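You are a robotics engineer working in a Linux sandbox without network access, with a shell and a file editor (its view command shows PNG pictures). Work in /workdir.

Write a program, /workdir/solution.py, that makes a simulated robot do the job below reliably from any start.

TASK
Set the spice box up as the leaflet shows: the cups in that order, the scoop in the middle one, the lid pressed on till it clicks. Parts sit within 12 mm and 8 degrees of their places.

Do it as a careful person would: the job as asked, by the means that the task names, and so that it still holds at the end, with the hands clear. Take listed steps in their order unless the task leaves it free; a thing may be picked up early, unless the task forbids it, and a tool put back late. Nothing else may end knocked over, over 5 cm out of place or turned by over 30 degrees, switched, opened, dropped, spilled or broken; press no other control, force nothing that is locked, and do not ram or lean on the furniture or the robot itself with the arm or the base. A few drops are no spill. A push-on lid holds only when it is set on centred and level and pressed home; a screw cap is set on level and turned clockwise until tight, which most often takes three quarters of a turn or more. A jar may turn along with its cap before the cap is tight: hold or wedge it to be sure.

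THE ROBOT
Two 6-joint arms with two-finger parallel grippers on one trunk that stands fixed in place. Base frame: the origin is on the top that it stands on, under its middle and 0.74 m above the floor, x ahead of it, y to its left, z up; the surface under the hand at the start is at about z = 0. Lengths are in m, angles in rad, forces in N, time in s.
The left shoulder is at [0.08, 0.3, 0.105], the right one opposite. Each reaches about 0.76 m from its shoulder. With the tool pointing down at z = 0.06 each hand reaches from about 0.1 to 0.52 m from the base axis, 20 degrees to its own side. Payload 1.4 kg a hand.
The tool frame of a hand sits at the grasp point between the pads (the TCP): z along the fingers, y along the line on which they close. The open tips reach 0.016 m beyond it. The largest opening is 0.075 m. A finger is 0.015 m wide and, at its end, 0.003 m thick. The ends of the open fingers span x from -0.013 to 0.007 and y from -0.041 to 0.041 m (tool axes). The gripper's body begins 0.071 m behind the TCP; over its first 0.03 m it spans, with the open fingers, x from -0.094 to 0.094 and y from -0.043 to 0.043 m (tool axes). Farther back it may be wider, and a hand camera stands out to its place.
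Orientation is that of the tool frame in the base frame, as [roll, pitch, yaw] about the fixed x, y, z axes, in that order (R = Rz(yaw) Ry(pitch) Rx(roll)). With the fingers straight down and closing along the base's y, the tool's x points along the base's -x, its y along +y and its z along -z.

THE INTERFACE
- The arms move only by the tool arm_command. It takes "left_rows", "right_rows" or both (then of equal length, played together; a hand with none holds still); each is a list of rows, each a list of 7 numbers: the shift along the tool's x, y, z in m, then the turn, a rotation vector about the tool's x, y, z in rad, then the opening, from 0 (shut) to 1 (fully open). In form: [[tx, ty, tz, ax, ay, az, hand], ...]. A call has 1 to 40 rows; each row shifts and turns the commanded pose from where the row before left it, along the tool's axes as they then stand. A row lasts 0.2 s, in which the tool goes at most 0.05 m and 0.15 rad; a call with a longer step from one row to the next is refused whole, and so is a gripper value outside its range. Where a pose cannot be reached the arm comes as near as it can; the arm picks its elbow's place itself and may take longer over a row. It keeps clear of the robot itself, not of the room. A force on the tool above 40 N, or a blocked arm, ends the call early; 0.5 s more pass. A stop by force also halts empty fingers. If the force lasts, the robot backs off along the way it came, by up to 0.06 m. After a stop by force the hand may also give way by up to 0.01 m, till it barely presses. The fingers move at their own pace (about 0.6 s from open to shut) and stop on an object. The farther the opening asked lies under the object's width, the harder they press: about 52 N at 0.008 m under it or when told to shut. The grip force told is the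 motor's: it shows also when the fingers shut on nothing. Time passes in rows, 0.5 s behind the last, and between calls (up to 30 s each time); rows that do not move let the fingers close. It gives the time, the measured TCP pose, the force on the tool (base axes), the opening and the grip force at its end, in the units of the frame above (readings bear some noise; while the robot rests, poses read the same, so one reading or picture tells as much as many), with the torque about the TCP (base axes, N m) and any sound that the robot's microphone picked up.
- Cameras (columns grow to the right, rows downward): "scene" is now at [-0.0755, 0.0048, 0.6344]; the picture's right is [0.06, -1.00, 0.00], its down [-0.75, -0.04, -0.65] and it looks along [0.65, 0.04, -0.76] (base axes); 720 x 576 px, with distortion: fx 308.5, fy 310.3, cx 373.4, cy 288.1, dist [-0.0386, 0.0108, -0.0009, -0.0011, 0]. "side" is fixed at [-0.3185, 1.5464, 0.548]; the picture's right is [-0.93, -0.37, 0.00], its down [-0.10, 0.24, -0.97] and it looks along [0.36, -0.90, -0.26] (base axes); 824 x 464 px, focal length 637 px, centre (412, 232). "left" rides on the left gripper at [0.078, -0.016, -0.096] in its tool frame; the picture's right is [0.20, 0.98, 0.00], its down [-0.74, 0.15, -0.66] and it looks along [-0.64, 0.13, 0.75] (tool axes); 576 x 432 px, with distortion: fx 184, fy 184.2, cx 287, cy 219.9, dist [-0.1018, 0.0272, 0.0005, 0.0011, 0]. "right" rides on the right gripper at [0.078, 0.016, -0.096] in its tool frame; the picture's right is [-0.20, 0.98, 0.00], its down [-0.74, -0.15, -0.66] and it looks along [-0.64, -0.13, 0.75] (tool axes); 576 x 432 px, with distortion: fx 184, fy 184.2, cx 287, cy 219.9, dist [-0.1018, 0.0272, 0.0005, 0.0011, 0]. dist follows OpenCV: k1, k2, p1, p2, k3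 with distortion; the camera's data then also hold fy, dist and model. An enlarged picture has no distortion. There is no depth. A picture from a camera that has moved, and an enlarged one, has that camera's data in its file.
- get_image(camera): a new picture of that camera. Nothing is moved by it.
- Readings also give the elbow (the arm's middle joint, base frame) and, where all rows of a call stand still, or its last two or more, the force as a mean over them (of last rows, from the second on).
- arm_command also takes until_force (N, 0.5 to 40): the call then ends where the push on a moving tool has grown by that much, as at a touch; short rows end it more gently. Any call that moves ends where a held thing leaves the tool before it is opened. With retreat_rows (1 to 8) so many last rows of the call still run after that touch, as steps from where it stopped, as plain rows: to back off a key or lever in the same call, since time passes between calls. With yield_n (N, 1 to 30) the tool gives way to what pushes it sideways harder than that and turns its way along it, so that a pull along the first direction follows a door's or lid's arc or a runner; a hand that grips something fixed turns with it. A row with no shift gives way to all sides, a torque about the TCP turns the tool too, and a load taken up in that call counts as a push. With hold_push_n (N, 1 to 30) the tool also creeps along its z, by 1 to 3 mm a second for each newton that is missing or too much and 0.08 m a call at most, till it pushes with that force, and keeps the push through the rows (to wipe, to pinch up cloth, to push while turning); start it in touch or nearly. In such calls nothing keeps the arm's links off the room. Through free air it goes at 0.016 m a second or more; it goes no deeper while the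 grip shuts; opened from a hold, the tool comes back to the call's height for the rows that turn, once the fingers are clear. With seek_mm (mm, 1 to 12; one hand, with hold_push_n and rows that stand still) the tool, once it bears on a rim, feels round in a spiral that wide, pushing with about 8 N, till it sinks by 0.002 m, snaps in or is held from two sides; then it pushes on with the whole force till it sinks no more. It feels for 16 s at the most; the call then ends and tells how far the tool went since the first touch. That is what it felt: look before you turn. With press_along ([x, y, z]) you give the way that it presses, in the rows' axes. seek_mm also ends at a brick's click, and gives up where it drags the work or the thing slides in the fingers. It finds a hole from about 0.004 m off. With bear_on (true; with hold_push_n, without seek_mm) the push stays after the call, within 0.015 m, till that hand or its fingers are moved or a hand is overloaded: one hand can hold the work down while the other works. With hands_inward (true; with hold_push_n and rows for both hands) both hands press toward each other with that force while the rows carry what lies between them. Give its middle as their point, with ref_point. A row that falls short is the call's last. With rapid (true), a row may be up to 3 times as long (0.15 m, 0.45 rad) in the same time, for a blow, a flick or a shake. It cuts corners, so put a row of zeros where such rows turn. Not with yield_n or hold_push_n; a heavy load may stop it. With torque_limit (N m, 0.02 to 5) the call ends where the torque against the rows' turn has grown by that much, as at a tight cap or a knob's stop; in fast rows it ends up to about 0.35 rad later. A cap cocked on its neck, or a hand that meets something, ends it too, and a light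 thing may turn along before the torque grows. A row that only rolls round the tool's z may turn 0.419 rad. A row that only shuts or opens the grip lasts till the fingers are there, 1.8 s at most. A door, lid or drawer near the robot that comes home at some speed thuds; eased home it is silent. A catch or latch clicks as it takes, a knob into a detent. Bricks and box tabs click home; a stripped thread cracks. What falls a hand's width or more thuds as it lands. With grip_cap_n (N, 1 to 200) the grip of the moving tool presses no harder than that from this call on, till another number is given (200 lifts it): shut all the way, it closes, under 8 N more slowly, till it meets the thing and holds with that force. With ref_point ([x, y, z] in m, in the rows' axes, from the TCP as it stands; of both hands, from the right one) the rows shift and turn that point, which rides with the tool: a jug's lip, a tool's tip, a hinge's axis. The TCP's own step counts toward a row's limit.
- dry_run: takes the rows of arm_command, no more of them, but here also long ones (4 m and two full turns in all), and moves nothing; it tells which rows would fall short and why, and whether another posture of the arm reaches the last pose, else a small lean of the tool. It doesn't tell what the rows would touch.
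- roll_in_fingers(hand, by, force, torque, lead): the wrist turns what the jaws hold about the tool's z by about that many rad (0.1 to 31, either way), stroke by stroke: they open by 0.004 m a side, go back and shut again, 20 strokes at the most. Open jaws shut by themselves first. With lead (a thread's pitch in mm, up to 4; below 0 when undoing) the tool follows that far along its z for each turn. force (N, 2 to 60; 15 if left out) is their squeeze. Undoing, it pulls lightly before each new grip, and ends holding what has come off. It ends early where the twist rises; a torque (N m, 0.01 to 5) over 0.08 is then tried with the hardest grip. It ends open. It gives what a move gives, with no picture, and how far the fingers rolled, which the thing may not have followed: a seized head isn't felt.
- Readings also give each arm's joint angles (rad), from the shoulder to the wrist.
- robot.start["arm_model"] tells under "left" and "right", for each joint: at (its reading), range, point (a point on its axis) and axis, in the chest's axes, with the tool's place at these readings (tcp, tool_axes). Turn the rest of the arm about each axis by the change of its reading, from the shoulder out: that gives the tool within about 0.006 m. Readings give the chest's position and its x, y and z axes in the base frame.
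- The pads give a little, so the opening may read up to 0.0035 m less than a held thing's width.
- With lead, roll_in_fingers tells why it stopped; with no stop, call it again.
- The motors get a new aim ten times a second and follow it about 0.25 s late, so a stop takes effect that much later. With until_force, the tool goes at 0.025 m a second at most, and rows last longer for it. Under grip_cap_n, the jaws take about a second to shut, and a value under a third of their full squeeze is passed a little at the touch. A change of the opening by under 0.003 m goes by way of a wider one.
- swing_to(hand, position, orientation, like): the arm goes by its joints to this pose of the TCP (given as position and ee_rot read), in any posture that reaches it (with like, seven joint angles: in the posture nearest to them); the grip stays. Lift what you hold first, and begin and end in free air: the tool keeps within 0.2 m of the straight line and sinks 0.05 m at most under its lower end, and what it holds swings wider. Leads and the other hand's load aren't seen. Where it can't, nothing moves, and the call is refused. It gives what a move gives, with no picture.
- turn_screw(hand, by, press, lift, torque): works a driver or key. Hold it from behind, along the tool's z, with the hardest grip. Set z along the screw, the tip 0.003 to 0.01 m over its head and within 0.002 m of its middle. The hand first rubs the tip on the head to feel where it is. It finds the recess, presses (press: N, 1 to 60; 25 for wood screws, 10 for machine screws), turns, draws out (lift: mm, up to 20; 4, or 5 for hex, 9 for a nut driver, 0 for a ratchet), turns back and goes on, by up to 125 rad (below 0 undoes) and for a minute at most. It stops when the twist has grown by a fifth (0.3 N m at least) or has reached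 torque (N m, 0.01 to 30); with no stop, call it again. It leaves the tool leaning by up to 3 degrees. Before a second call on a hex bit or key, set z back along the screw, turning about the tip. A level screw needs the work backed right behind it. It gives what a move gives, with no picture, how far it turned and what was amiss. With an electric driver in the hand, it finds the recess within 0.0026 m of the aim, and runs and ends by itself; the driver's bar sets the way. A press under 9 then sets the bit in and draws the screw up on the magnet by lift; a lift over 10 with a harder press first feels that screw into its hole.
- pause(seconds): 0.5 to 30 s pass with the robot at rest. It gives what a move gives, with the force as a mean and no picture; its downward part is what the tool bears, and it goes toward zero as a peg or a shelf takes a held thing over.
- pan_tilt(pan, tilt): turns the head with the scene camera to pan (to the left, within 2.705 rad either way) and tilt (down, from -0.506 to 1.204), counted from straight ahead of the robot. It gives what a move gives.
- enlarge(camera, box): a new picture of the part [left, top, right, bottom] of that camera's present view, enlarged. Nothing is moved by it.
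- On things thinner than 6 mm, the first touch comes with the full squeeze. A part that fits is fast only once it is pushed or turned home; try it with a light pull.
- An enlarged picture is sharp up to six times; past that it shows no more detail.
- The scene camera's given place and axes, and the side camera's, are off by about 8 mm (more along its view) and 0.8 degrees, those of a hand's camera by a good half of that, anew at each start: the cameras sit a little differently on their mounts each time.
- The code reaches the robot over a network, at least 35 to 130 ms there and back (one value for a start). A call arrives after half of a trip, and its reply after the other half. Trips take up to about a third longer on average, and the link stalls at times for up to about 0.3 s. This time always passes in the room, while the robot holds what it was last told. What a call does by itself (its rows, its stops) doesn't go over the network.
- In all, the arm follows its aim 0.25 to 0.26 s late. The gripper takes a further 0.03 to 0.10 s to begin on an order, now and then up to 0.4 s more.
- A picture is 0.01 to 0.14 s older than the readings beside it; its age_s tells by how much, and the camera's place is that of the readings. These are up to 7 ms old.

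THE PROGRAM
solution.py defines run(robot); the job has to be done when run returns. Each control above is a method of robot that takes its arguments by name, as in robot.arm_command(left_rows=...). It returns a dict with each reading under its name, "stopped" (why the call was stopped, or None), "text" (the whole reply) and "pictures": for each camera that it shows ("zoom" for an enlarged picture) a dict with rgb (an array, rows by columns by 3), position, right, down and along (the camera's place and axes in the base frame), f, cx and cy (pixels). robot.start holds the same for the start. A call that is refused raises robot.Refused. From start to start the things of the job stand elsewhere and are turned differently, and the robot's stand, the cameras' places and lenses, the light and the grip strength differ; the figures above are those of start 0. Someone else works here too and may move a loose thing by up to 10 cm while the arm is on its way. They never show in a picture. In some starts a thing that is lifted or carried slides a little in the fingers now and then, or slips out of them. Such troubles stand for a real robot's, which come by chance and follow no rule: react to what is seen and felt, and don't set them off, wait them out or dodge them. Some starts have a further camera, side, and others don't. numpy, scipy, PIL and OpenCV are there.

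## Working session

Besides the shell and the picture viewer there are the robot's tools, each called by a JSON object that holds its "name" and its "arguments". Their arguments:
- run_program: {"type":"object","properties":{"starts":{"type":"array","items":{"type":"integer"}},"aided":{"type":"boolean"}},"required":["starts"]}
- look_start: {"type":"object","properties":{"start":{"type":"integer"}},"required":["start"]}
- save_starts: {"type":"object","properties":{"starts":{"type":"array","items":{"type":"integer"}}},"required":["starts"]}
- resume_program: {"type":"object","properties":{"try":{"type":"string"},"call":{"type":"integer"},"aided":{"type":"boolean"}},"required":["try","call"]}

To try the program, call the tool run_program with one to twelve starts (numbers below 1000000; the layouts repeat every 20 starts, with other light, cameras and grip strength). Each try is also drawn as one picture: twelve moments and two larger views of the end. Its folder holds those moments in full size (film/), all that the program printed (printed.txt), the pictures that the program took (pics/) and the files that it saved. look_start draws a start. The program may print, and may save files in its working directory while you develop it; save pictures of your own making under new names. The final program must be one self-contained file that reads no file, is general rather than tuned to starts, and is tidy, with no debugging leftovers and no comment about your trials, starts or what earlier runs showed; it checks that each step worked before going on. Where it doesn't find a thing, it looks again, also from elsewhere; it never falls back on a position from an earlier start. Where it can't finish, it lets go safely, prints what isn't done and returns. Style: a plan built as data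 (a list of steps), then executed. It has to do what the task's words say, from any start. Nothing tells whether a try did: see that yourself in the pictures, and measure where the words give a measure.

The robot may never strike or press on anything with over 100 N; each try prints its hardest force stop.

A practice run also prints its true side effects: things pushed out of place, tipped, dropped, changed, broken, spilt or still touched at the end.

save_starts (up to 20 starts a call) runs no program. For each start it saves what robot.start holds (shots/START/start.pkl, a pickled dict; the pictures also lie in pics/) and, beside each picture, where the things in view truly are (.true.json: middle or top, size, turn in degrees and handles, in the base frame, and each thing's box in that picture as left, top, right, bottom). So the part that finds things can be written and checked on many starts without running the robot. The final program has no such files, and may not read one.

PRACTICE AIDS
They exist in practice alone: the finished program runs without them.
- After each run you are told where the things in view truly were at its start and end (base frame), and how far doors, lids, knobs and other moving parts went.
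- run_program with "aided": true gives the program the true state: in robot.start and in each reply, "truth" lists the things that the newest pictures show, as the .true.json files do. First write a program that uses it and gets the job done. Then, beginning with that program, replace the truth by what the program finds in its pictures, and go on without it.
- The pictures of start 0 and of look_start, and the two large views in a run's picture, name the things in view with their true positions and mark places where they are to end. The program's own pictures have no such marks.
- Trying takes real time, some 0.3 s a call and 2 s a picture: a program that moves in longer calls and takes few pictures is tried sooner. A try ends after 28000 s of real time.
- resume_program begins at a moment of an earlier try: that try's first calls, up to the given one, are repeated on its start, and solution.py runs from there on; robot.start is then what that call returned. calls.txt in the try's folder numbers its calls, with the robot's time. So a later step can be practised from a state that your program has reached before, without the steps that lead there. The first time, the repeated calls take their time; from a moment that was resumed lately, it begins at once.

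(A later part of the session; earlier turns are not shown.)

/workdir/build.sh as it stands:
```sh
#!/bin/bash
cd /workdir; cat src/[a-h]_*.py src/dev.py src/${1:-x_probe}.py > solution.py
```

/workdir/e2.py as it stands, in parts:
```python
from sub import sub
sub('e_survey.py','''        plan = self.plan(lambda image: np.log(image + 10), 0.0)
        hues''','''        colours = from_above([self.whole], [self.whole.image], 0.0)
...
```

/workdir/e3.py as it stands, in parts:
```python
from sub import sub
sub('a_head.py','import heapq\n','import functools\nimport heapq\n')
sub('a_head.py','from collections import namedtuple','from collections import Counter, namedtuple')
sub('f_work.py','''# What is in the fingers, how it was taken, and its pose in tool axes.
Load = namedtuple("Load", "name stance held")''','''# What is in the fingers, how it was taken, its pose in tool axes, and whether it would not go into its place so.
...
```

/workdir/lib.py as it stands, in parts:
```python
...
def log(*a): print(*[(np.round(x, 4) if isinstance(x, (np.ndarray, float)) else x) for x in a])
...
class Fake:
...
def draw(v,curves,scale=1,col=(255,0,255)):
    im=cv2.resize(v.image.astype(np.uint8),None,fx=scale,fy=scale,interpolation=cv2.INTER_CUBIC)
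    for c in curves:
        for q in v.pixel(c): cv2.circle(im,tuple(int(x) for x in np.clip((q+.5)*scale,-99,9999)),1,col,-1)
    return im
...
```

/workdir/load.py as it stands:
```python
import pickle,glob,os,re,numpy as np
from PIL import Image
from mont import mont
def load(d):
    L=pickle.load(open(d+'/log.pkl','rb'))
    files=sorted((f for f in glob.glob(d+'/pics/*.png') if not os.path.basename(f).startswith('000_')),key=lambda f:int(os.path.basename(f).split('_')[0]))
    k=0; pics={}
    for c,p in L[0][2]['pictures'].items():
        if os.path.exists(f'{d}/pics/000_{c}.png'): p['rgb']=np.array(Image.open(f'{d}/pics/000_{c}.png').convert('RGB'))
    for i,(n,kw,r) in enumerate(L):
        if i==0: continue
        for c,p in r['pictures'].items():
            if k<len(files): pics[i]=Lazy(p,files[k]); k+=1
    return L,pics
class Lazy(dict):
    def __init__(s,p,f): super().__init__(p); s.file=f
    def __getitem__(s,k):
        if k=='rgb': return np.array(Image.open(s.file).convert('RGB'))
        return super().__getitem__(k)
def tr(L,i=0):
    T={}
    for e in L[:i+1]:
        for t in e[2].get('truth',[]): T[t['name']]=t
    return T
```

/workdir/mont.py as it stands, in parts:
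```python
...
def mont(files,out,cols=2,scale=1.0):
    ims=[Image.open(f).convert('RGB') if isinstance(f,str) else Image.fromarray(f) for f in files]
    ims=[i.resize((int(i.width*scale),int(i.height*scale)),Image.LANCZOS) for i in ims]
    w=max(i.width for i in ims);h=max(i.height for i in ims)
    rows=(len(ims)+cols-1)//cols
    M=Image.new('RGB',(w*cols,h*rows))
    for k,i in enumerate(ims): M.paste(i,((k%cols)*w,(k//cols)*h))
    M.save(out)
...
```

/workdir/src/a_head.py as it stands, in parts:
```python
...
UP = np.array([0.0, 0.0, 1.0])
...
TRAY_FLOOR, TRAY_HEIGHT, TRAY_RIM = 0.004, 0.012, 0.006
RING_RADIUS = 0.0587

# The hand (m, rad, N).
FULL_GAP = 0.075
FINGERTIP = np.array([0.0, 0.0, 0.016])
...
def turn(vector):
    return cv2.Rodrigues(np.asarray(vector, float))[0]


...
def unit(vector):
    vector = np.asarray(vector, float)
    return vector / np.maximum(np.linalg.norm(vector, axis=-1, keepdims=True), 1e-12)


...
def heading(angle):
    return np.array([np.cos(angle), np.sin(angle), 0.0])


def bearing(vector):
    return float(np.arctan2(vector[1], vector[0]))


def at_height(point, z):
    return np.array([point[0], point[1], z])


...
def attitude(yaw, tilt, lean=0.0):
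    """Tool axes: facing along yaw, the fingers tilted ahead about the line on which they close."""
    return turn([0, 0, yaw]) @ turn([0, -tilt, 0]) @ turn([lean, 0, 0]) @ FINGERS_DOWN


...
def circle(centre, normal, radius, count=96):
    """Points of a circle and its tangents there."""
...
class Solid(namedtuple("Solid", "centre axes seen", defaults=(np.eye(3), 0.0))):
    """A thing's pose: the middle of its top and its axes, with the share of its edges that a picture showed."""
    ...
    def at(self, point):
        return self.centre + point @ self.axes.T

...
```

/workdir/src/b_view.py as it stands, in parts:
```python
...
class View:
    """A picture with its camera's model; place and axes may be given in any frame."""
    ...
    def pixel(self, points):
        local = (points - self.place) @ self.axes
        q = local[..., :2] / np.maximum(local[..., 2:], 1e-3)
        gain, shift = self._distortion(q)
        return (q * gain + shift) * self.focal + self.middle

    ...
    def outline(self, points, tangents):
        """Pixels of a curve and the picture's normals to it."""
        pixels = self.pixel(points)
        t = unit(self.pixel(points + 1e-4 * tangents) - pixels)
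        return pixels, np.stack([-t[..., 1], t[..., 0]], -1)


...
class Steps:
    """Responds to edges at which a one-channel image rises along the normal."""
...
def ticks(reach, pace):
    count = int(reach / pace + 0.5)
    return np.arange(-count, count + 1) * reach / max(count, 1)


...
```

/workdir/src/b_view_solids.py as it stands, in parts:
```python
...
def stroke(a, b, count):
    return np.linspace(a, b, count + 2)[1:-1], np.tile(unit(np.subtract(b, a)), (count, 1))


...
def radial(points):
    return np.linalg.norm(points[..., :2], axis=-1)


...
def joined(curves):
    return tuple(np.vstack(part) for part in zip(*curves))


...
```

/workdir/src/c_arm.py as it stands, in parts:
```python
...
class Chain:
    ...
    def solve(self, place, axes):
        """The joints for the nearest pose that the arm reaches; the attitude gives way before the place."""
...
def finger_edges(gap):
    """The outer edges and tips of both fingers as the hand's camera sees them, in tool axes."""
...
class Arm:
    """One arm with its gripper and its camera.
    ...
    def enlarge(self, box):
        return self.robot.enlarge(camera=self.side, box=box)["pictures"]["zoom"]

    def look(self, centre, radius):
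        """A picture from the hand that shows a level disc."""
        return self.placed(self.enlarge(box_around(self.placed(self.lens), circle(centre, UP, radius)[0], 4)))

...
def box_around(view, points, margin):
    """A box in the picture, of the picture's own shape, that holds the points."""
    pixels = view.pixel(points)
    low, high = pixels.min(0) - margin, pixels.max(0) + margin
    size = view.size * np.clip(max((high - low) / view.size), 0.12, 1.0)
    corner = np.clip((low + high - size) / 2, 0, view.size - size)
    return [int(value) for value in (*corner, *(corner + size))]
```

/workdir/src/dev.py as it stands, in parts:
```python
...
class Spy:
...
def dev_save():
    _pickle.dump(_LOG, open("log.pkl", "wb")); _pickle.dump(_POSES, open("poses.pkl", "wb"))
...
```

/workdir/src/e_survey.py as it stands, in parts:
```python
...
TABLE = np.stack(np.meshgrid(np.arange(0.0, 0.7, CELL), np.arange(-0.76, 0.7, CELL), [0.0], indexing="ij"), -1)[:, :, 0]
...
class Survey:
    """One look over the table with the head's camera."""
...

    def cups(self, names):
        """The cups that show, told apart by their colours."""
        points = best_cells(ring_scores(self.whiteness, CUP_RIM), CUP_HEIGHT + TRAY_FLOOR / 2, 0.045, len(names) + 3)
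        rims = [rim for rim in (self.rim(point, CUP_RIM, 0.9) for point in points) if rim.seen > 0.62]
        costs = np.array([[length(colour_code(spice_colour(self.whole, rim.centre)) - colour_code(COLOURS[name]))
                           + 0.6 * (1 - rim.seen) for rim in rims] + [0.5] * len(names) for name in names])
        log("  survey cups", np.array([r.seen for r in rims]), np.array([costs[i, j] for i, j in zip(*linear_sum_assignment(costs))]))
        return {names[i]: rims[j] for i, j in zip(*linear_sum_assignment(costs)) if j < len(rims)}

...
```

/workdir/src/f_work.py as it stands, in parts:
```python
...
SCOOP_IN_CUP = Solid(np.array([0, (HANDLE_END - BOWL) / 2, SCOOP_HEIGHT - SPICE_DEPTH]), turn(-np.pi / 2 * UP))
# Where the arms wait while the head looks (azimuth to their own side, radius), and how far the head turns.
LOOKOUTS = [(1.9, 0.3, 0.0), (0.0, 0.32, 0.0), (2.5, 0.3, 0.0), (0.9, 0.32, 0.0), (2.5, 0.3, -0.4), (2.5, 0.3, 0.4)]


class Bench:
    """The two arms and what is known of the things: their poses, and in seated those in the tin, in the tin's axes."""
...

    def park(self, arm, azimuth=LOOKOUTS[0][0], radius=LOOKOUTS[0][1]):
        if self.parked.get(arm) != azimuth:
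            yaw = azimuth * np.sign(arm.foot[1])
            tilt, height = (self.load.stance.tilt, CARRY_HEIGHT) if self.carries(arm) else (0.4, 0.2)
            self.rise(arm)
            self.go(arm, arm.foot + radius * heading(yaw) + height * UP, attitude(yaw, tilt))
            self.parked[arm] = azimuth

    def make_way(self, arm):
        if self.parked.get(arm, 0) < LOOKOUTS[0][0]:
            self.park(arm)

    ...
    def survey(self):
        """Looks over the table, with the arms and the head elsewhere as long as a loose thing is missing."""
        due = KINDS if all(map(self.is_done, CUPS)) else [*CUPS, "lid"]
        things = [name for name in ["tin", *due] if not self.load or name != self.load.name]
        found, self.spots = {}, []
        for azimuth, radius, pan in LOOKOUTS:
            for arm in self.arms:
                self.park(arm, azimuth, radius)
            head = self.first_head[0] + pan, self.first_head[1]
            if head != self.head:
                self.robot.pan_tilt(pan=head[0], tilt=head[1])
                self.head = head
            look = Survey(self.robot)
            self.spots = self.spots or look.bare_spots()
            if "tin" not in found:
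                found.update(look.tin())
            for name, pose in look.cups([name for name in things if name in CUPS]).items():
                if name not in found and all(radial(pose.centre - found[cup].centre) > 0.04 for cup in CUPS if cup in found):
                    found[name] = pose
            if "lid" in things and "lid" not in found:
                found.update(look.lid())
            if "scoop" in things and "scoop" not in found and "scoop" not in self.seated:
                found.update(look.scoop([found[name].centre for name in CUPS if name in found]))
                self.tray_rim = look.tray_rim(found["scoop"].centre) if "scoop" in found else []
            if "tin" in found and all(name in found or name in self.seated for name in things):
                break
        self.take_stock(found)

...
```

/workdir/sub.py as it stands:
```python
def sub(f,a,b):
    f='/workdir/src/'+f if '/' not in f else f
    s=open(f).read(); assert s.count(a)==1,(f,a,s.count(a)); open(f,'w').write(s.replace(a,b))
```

View /workdir/m.png

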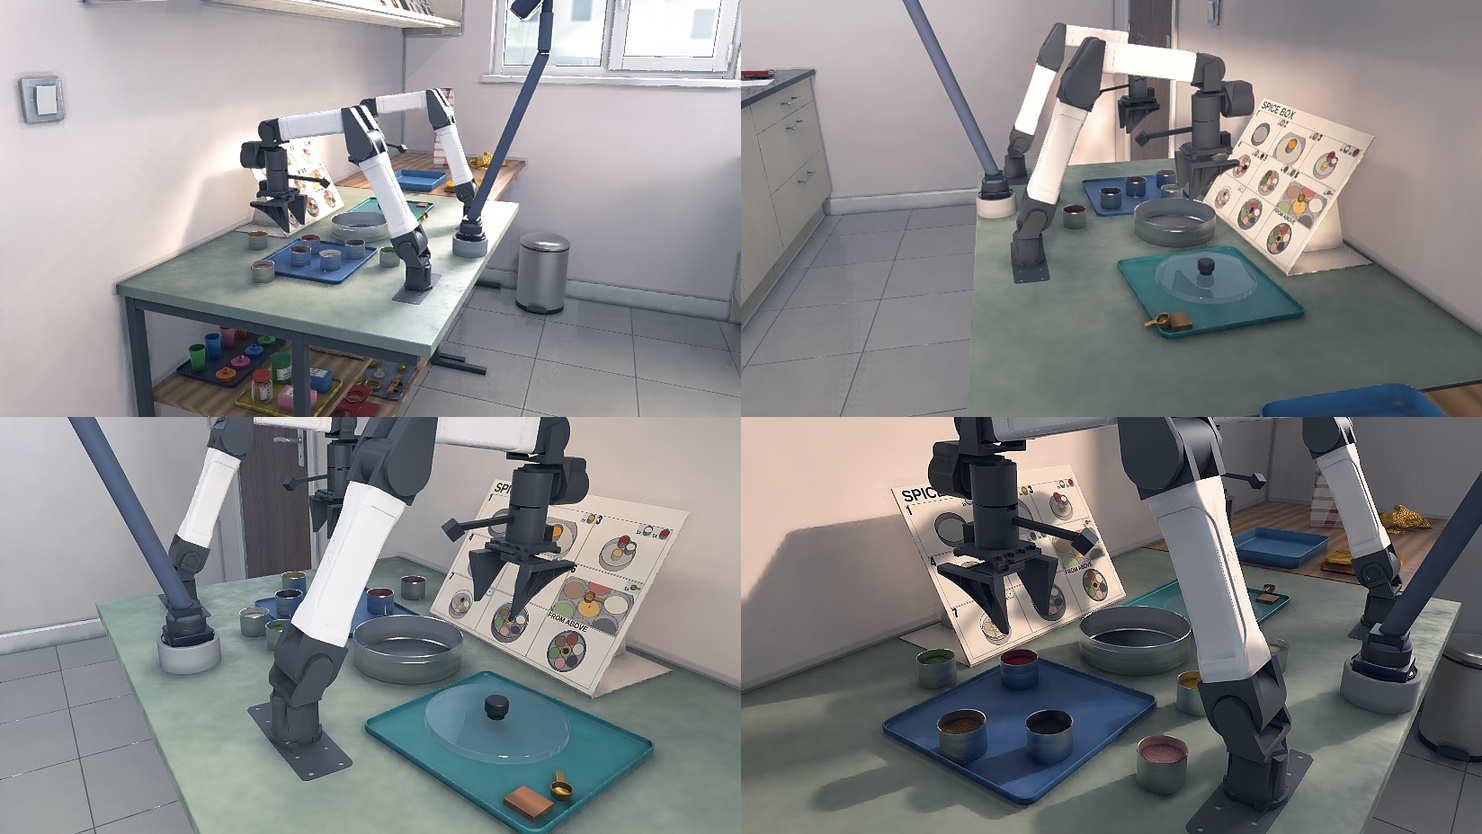

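```bash
cd /workdir && cat > e4.py <<'E'
from sub import sub
sub('a_head.py','RING_RADIUS = 0.0587','RING_RADIUS = 0.0587\nLEAFLET_HALF, LEAFLET_HEIGHT, LEAFLET_LEAN = 0.21, 0.265, 0.49')
sub('e_survey.py','''    def cups(self, names):''','''    def leaflet(self):
        """The middle of the white board's foot; its x points back, the way it leans."""
        side, rise = np.array([0, LEAFLET_HALF, 0]), 0.12 * np.array([np.tan(LEAFLET_LEAN), 0, 1])
        points, tangents = joined([stroke(rise - side, -side, 12), stroke(-side, side, 30), stroke(side, side + rise, 12)])
        whiteness = 60 * np.log(self.whole.image.min(2) + 30)
        cells, trials = TABLE[400:650:5, 300:1100:5].reshape(-1, 3), []
        for yaw in ticks(0.16, 0.02):
            axes = turn(yaw * UP)
            pixels = self.whole.pixel(cells[:, None] + points @ axes.T)
            normals = self.whole.outline(cells.mean(0) + points @ axes.T, tangents @ axes.T)[1]
            scores = np.sqrt(np.clip(Steps(whiteness, 4)(pixels, normals) / 25, 0, 1)).mean(1)
            trials.append(Solid(cells[np.argmax(scores)], axes, scores.max()))
        best = max(trials, key=lambda trial: trial.seen)
        return best if best.seen > 0.6 else None

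    def cups(self, names):''')
E
python3 e4.py; cat > t30.py <<'E'
from lib import *
import json,time
def go(name,pic,t):
    S=Survey.__new__(Survey); S.whole=View(pic); t0=time.time(); b=S.leaflet()
    yaw=np.radians(t['yaw']+90); true=at_height(t['centre'],0)-.0965*heading(yaw)
    print(name,None if b is None else (round(float(b.seen),2),np.round((b.centre-true)*1000)[:2],round(np.degrees(b.yaw-yaw),1)),round(time.time()-t0,1),end=' | ')
    return S.whole,b
ims=[]
for d in sorted(glob.glob('runs/0[12][2458]_start*'))[2:]:
    L,p=load(d); ks=[i for i,e in enumerate(L) if e[0]=='get_image' and e[1]['camera']=='scene']
    if not ks: continue
    v,b=go(d[5:],p[ks[0]],tr(L,0)['leaflet']); 
    if b and len(ims)<4:
        side=np.array([0,.21,0]); rise=.265*np.array([np.tan(LEAFLET_LEAN),0,1])
        ims.append(draw(v,[b.at(stroke(a,c,20)[0]) for a,c in ((-side,side),(side,side+rise),(side+rise,rise-side),(rise-side,-side))])[:300,150:600])
print()
for s in range(20):
    d=pickle.load(open(f'shots/{s}/start.pkl','rb'))
    T=json.load(open(f'shots/{s}/pics/000_scene.true.json')); T=T if isinstance(T,list) else T.get('things',T)
    go(s,d['pictures']['scene'],[t for t in T if t['name']=='leaflet'][0])
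mont(ims,'m.png',4,1)
E
python3 t30.py
```

```text
014_start3 (1.0, array([13., 11.]), np.float64(-0.1)) 0.7 | 014_start5 (0.98, array([3., 0.]), np.float64(-1.1)) 0.7 | 015_start0 (0.92, array([ -3., -14.]), np.float64(-1.1)) 0.7 | 015_start1 (0.98, array([-13.,  26.]), np.float64(-2.3)) 0.9 | 015_start2 (0.99, array([5., 2.]), np.float64(-0.3)) 0.8 | 015_start4 (0.97, array([-0.,  5.]), np.float64(0.0)) 0.7 | 015_start6 (1.0, array([  7., -19.]), np.float64(-1.3)) 0.9 | 015_start9 (0.99, array([ 13., -13.]), np.float64(1.1)) 0.8 | 018_start1 (0.98, array([-13.,  26.]), np.float64(-2.3)) 0.8 | 018_start10 (0.99, array([2., 2.]), np.float64(-0.9)) 0.7 | 018_start18 (0.99, array([ -1., -11.]), np.float64(2.0)) 0.8 | 018_start6 (1.0, array([  7., -19.]), np.float64(-1.3)) 0.9 | 018_start7 (0.99, array([ 3., -1.]), np.float64(-1.3)) 0.9 | 018_start8 (0.99, array([ 4., -2.]), np.float64(0.9)) 0.7 | 022_start1 (0.98, array([-13.,  26.]), np.float64(-2.3)) 0.7 | 022_start10 (0.99, array([2., 2.]), np.float64(-0.9)) 0.7 | 022_start11 (1.0, array([24.,  2.]), np.float64(0.0)) 0.7 | 022_start13 (0.99, array([ 8., -6.]), np.float64(-0.3)) 0.8 | 022_start18 (0.99, array([ -1., -11.]), np.float64(2.0)) 0.7 | 022_start7 (0.99, array([ 3., -1.]), np.float64(-1.3)) 0.7 | 
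0 (0.93, array([-3., -9.]), np.float64(0.0)) 0.7 | 1 (0.98, array([-13.,  26.]), np.float64(-2.3)) 0.8 | 2 (0.99, array([5., 2.]), np.float64(-0.3)) 0.7 | 3 (1.0, array([13., 11.]), np.float64(-0.1)) 0.7 | 4 (0.8, array([-0.,  5.]), np.float64(0.0)) 0.9 | 5 (0.98, array([3., 0.]), np.float64(-1.1)) 0.8 | 6 (1.0, array([  7., -19.]), np.float64(-1.3)) 0.7 | 7 (0.97, array([ 3., -1.]), np.float64(-1.3)) 0.8 | 8 (0.89, array([4., 3.]), np.float64(-0.3)) 0.8 | 9 (0.97, array([ 13., -13.]), np.float64(0.0)) 0.9 | 10 (0.9, array([ 2., -3.]), np.float64(0.3)) 0.9 | 11 (0.97, array([24.,  7.]), np.float64(0.0)) 0.8 | 12 (0.83, array([26., -9.]), np.float64(-0.1)) 0.7 | 13 (0.9, array([ 8., -6.]), np.float64(-1.4)) 0.8 | 14 (0.92, array([  0., -14.]), np.float64(1.0)) 0.7 | 15 (0.87, array([ 1., 10.]), np.float64(-0.4)) 0.7 | 16 (0.98, array([ 5., -2.]), np.float64(0.0)) 0.8 | 17 (0.82, array([ 27., -14.]), np.float64(0.0)) 0.7 | 18 (0.99, array([ -1., -11.]), np.float64(2.0)) 0.8 | 19 (0.84, array([10.,  0.]), np.float64(0.0)) 0.7 | 
```

```bash
cd /workdir && python3 - <<'E'
from lib import *
ims=[]
box=np.array([[x,y,z] for x in (-.094,.094) for y in (-.043,.043) for z in (-.071,-.101)])
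for s,cam,side in ((7,'side','left'),(13,'side','right'),(8,'scene','right'),(8,'scene','left')):
    d=pickle.load(open(f'shots/{s}/start.pkl','rb')); v=View(d['pictures'][cam])
    T=Solid(np.array(d[side+'_position']),Rotation.from_euler('xyz',d[side+'_ee_rot']).as_matrix())
    segs=[T.at(np.linspace(a,b,14)) for a in box for b in box if (a!=b).sum()==1]
    im=draw(v,segs+[T.at(finger_edges(.075)[0])],3); c=(v.pixel(T.at(np.array([0,0,-.07])))*3).astype(int)
    ims.append(im[max(c[1]-240,0):c[1]+240,max(c[0]-240,0):c[0]+240])
mont(ims,'m.png',4,.85)
E
```

```text
(no output)
```

View /workdir/m.png

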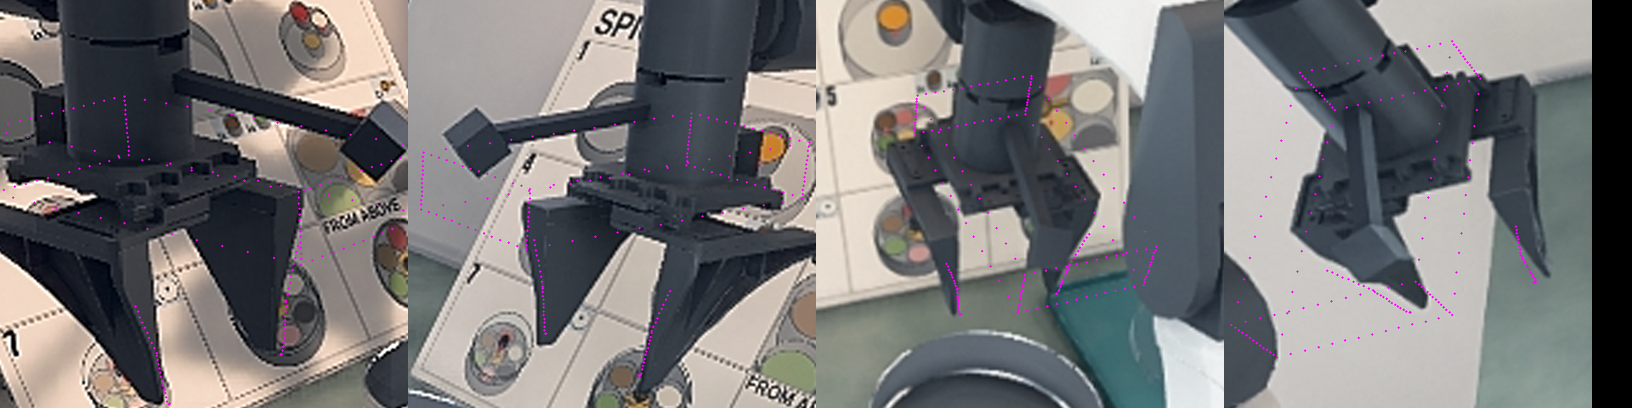

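```bash
cd /workdir && cat > e5.py <<'E'
from sub import sub
sub('f_work.py','''# Where the arms wait while the head looks (azimuth to their own side, radius), and how far the head turns.
LOOKOUTS = [(1.9, 0.3, 0.0), (0.0, 0.32, 0.0), (2.5, 0.3, 0.0), (0.9, 0.32, 0.0), (2.5, 0.3, -0.4), (2.5, 0.3, 0.4)]
''','''# Where the left and the right arm wait while the head looks (azimuths to their own sides), and how far the head turns.
ASIDE = 1.9
LOOKOUTS = [(ASIDE, ASIDE, 0.0), (ASIDE, -0.7, 0.0), (-0.7, ASIDE, 0.0), (2.6, 2.6, 0.4), (2.6, 2.6, -0.4), (0.2, 0.2, 0.0)]
''')
sub('f_work.py','def park(self, arm, azimuth=LOOKOUTS[0][0], radius=LOOKOUTS[0][1]):','def park(self, arm, azimuth=ASIDE):')
sub('f_work.py','arm.foot + radius * heading(yaw) + height * UP','arm.foot + 0.3 * heading(yaw) + height * UP')
sub('f_work.py','if self.parked.get(arm, 0) < LOOKOUTS[0][0]:','if self.parked.get(arm, 0) < ASIDE:')
sub('f_work.py','''        for azimuth, radius, pan in LOOKOUTS:
            for arm in self.arms:
                self.park(arm, azimuth, radius)
''','''        for *azimuths, pan in LOOKOUTS:
            for arm, azimuth in sorted(zip(self.arms, azimuths), key=lambda pair: (pair[0] in self.parked) - pair[1] * 9):
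                self.park(arm, azimuth)
''')
E
python3 e5.py; cat > src/x_hand.py <<'E'
def run(robot):
    robot = Spy(robot)
    try:
        b = Bench(robot); L, R = b.arms
        for az in ((1.9,-0.7),(-0.7,1.9),(2.6,2.6)):
            for arm, a in sorted(zip(b.arms, az), key=lambda p: -p[1]): b.park(arm, a)
            robot.get_image(camera="scene")
        side = View(robot.start["pictures"]["side"])
        place = np.array([0.3, -0.5, 0.17]); look = unit(place - side.place); yaw0 = bearing(look); dip = -np.arcsin(look[2])
        log("side", side.place, np.degrees([yaw0, dip]))
        for gap, axes in ((0.072, attitude(yaw0 - np.pi / 2, 0, 0)), (0.072, attitude(yaw0 - np.pi, dip)), (0.008, attitude(yaw0 - np.pi, dip))):
            R.opening = gap / FULL_GAP
            b.go(R, place, axes)
            c = R.tool.at(np.array([0, 0, -0.06]))
            robot.enlarge(camera="side", box=box_around(side, c + np.array([[0,0,.11],[0,0,-.11]]), 4))
            log(R.tool)
    finally:
        dev_save()
E
./build.sh x_hand
```

```text
(no output)
```

{"name": "run_program", "arguments": {"starts": [13]}}

```text
start 13: the program ran to its end; ended at 47 s after 15 calls; force stops 0; side effects: none; picture: runs/023_start13/film.png
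truly, at the start (base frame, m): round spice tin middle [0.317, -0.184, 0.025], turned -90.0 degrees; turmeric cup middle [0.304, 0.26, 0.021], turned -6.0 degrees; red chilli cup middle [0.402, 0.041, 0.025], turned -90.0 degrees; coconut cup middle [0.141, 0.07, 0.021], turned 5.0 degrees; mustard seed cup middle [0.236, 0.129, 0.025], turned -90.0 degrees; pink salt cup middle [0.034, 0.133, 0.021], turned -35.0 degrees; cardamom cup middle [0.159, -0.018, 0.021], turned 15.0 degrees; cumin cup middle [0.52, 0.092, 0.021], turned -61.0 degrees; spice scoop middle [0.265, -0.566, 0.01], turned 47.0 degrees; spice tin lid middle [0.302, -0.419, 0.023], turned -81.0 degrees; leaflet middle [0.578, -0.227, 0.133], turned -92.0 degrees; teal tray middle [0.289, -0.451, 0.006], turned -81.0 degrees; blue tray middle [0.319, 0.085, 0.006], turned -90.0 degrees
truly, at the end (base frame, m): round spice tin middle [0.317, -0.184, 0.025], turned -90.0 degrees; turmeric cup middle [0.304, 0.26, 0.021], turned -6.0 degrees; red chilli cup middle [0.402, 0.041, 0.025], turned -90.0 degrees; coconut cup middle [0.141, 0.07, 0.021], turned 5.0 degrees; mustard seed cup middle [0.236, 0.129, 0.025], turned -90.0 degrees; pink salt cup middle [0.034, 0.133, 0.021], turned -35.0 degrees; cardamom cup middle [0.159, -0.018, 0.021], turned 15.0 degrees; cumin cup middle [0.52, 0.092, 0.021], turned -61.0 degrees; spice scoop middle [0.265, -0.566, 0.01], turned 47.0 degrees; spice tin lid middle [0.302, -0.419, 0.023], turned -81.0 degrees; teal tray middle [0.289, -0.451, 0.006], turned -81.0 degrees; leaflet middle [0.578, -0.227, 0.133], turned -92.0 degrees
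```

```bash
cd /workdir && cat runs/023_start13/log.txt | grep side; python3 - <<'E'
from lib import *
L,p=load('runs/023_start13')
ims=[p[i]['rgb'][60:400,300:720] for i,e in enumerate(L) if e[0]=='get_image']
for i,e in enumerate(L):
    if e[0]=='enlarge':
        r=L[i-1][2]; T=Solid(np.array(r['right_position']),Rotation.from_euler('xyz',r['right_ee_rot']).as_matrix()); v=View(p[i])
        ax=0 if len(ims)==3 else 1
        grid=[T.at(np.array([[a if ax==0 else 0,a if ax==1 else 0,z] for a in np.arange(-.1,.101,.02) for z in np.arange(-.144,.017,.02)]))]
        im=draw(v,[])
        for q in v.pixel(grid[0]): cv2.circle(im,(int(q[0]),int(q[1])),2,(255,0,255),-1)
        cv2.circle(im,tuple(int(x) for x in v.pixel(T.at(FINGERTIP))),4,(255,0,0),-1)
        ims.append(im[:,130:700])
mont(ims,'m.png',3,1)
E
```

```text
[9 35s] side [-0.2  -0.92  0.42] [40.49 20.97]
```

View /workdir/m.png

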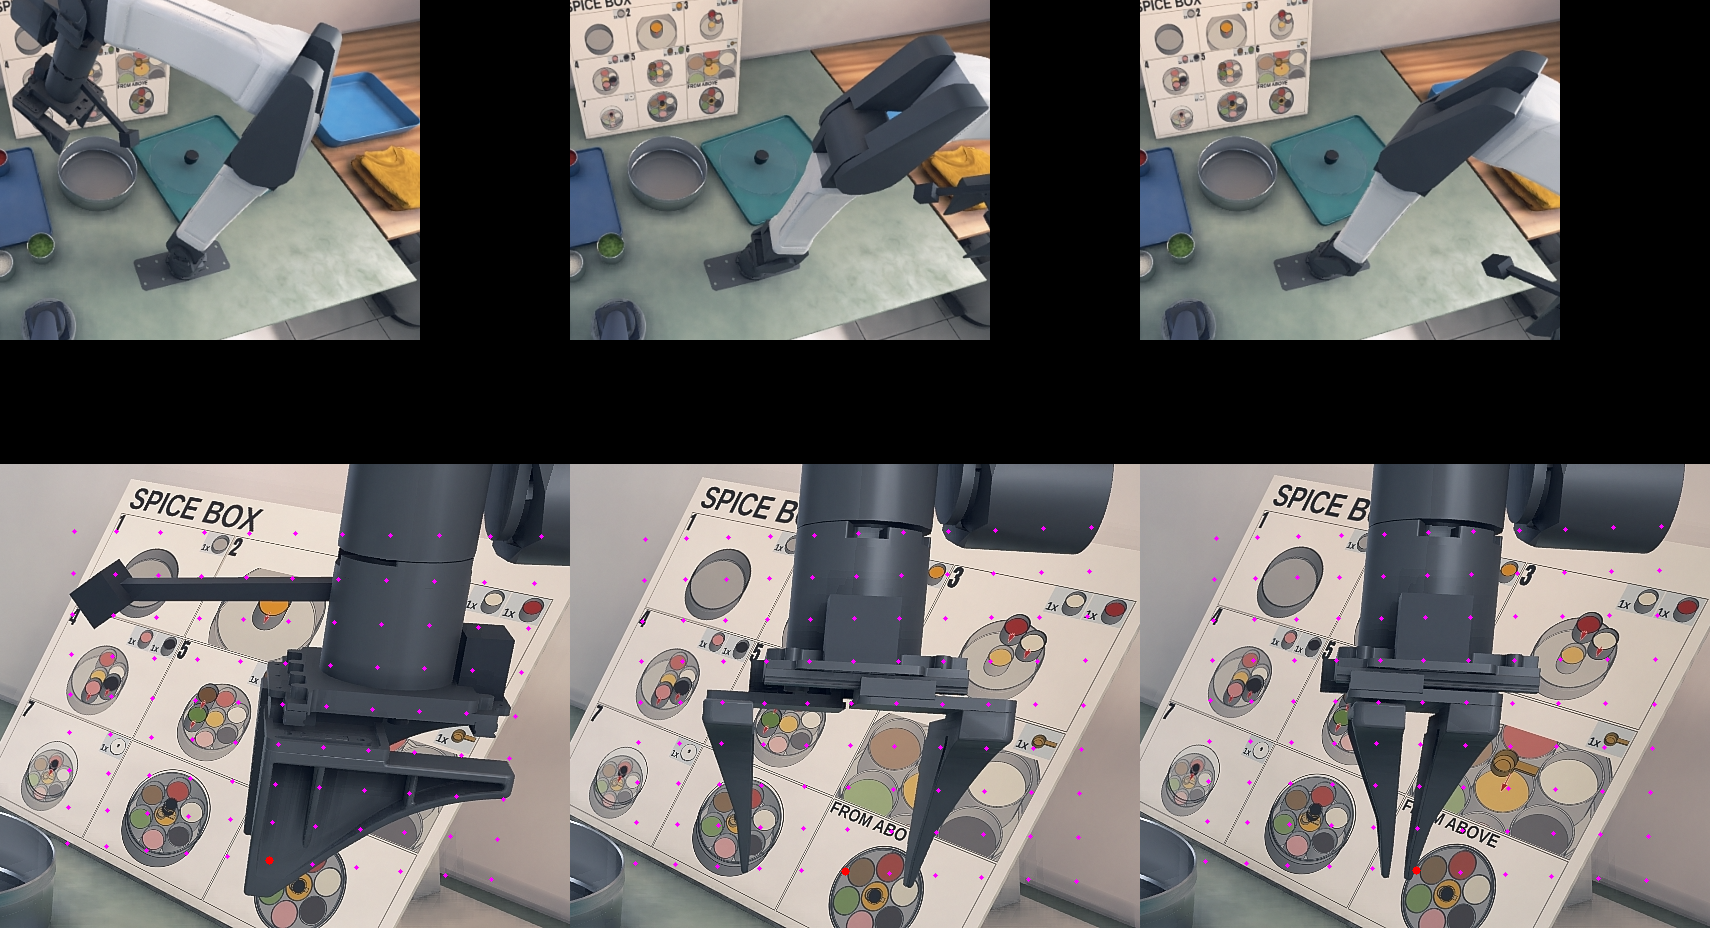

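```bash
cd /workdir && cat > t31.py <<'E'
from lib import *
cams=np.array([pickle.load(open(f'shots/{s}/start.pkl','rb'))['pictures']['scene']['position'] for s in range(20)])
print(cams.min(0),cams.max(0))
L,p=load('runs/023_start13'); a=Arm(Fake(L,p),'right'); ch=a.chain
def links(q):
    axes,shift=np.eye(3),np.zeros(3); P=[]
    for i in range(6):
        s,pt=axes@ch.spins[i],axes@ch.points[i]+shift; P.append(pt)
        st=turn(s*(q[i]-ch.home[i])); axes,shift=st@axes,st@(shift-pt)+pt
    return np.array(P+[axes@ch.tool[0]+shift])
G=np.array([[x,y,.01] for x in np.arange(.1,.56,.015) for y in np.arange(-.72,-.1,.015)]); G=G[(radial(G-a.foot)>.13)&(radial(G-a.foot)<.56)]
def hidden(az,r,z,tilt):
    P=links(ch.solve(a.foot+r*heading(-az)+z*UP,attitude(-az,tilt)))
    pts=np.vstack([np.c_[np.linspace(P[i],P[j],12),np.full(12,R)] for i,j,R in ((0,1,.045),(1,2,.05),(2,3,.04),(3,6,.05))])
    out=[]
    for c in cams[::2]:
        d=unit(G-c); w=pts[:,:3]-c; t=d@w.T
        out.append((np.sqrt(np.maximum((w*w).sum(1)-t*t,0))<pts[:,3]+.012).any(1))
    return np.array(out),P
H1,P=hidden(1.9,.3,.2,.4); print('first',H1.mean(),P[2])
res=[]
for az in (-1,-.8,-.6,-.3,0,.4,.8,1.2,1.6,2,2.4,2.8):
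    for r,z,tilt in ((.2,.2,.3),(.3,.2,.4),(.4,.2,.4),(.45,.16,.4),(.5,.16,.6)):
        H,P=hidden(az,r,z,tilt); res.append(((H&H1).mean(),az,r,H,P[2]))
res.sort(key=lambda x:x[0])
for x in res[:10]: print(round(x[0],3),x[1:3],x[4])
for k in (0,2,5):
  H2=res[k][3]&H1; r2=sorted(res,key=lambda x:(x[3]&H2).mean()); print(res[k][1:3],[(round((x[3]&H2).mean(),3),x[1:3]) for x in r2[:5]])
print([(round(x[0],3),x[1:3]) for x in res if x[2]==.3])
E
python3 t31.py
```

```text
[-0.1019 -0.0317  0.6144] [-0.0755  0.0194  0.6344]
first 0.2793044953350297 [ 0.0585 -0.3044  0.3686]
0.017 (-1, 0.45) [ 0.1427 -0.171   0.3329]
0.017 (-1, 0.5) [ 0.1428 -0.171   0.3328]
0.021 (-0.8, 0.5) [ 0.1668 -0.19    0.3328]
0.021 (-0.8, 0.45) [ 0.1667 -0.1901  0.3329]
0.028 (-0.6, 0.45) [ 0.1864 -0.2135  0.3329]
0.028 (-0.6, 0.5) [ 0.1865 -0.2134  0.3328]
0.041 (2.8, 0.5) [-0.0612 -0.3801  0.3374]
0.046 (-0.3, 0.5) [ 0.2065 -0.2547  0.3328]
0.046 (-0.3, 0.45) [ 0.2064 -0.2547  0.3329]
0.05 (2.4, 0.45) [-0.0531 -0.4037  0.3329]
(-1, 0.45) [(np.float64(0.002), (2.8, 0.5)), (np.float64(0.002), (2.8, 0.45)), (np.float64(0.003), (2.4, 0.45)), (np.float64(0.003), (2.4, 0.5)), (np.float64(0.004), (2.4, 0.4))]
(-0.8, 0.5) [(np.float64(0.002), (2.8, 0.5)), (np.float64(0.003), (2.8, 0.45)), (np.float64(0.003), (2.4, 0.45)), (np.float64(0.003), (2.4, 0.5)), (np.float64(0.005), (2.4, 0.4))]
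(-0.6, 0.5) [(np.float64(0.003), (2.8, 0.5)), (np.float64(0.003), (2.8, 0.45)), (np.float64(0.004), (2.4, 0.45)), (np.float64(0.004), (2.4, 0.5)), (np.float64(0.006), (2.4, 0.4))]
[(np.float64(0.272), (-0.3, 0.3)), (np.float64(0.272), (0, 0.3)), (np.float64(0.273), (-0.6, 0.3)), (np.float64(0.273), (-0.8, 0.3)), (np.float64(0.274), (0.4, 0.3)), (np.float64(0.274), (-1, 0.3)), (np.float64(0.275), (0.8, 0.3)), (np.float64(0.276), (2.4, 0.3)), (np.float64(0.277), (1.2, 0.3)), (np.float64(0.278), (2, 0.3)), (np.float64(0.279), (1.6, 0.3)), (np.float64(0.279), (2.8, 0.3))]
```

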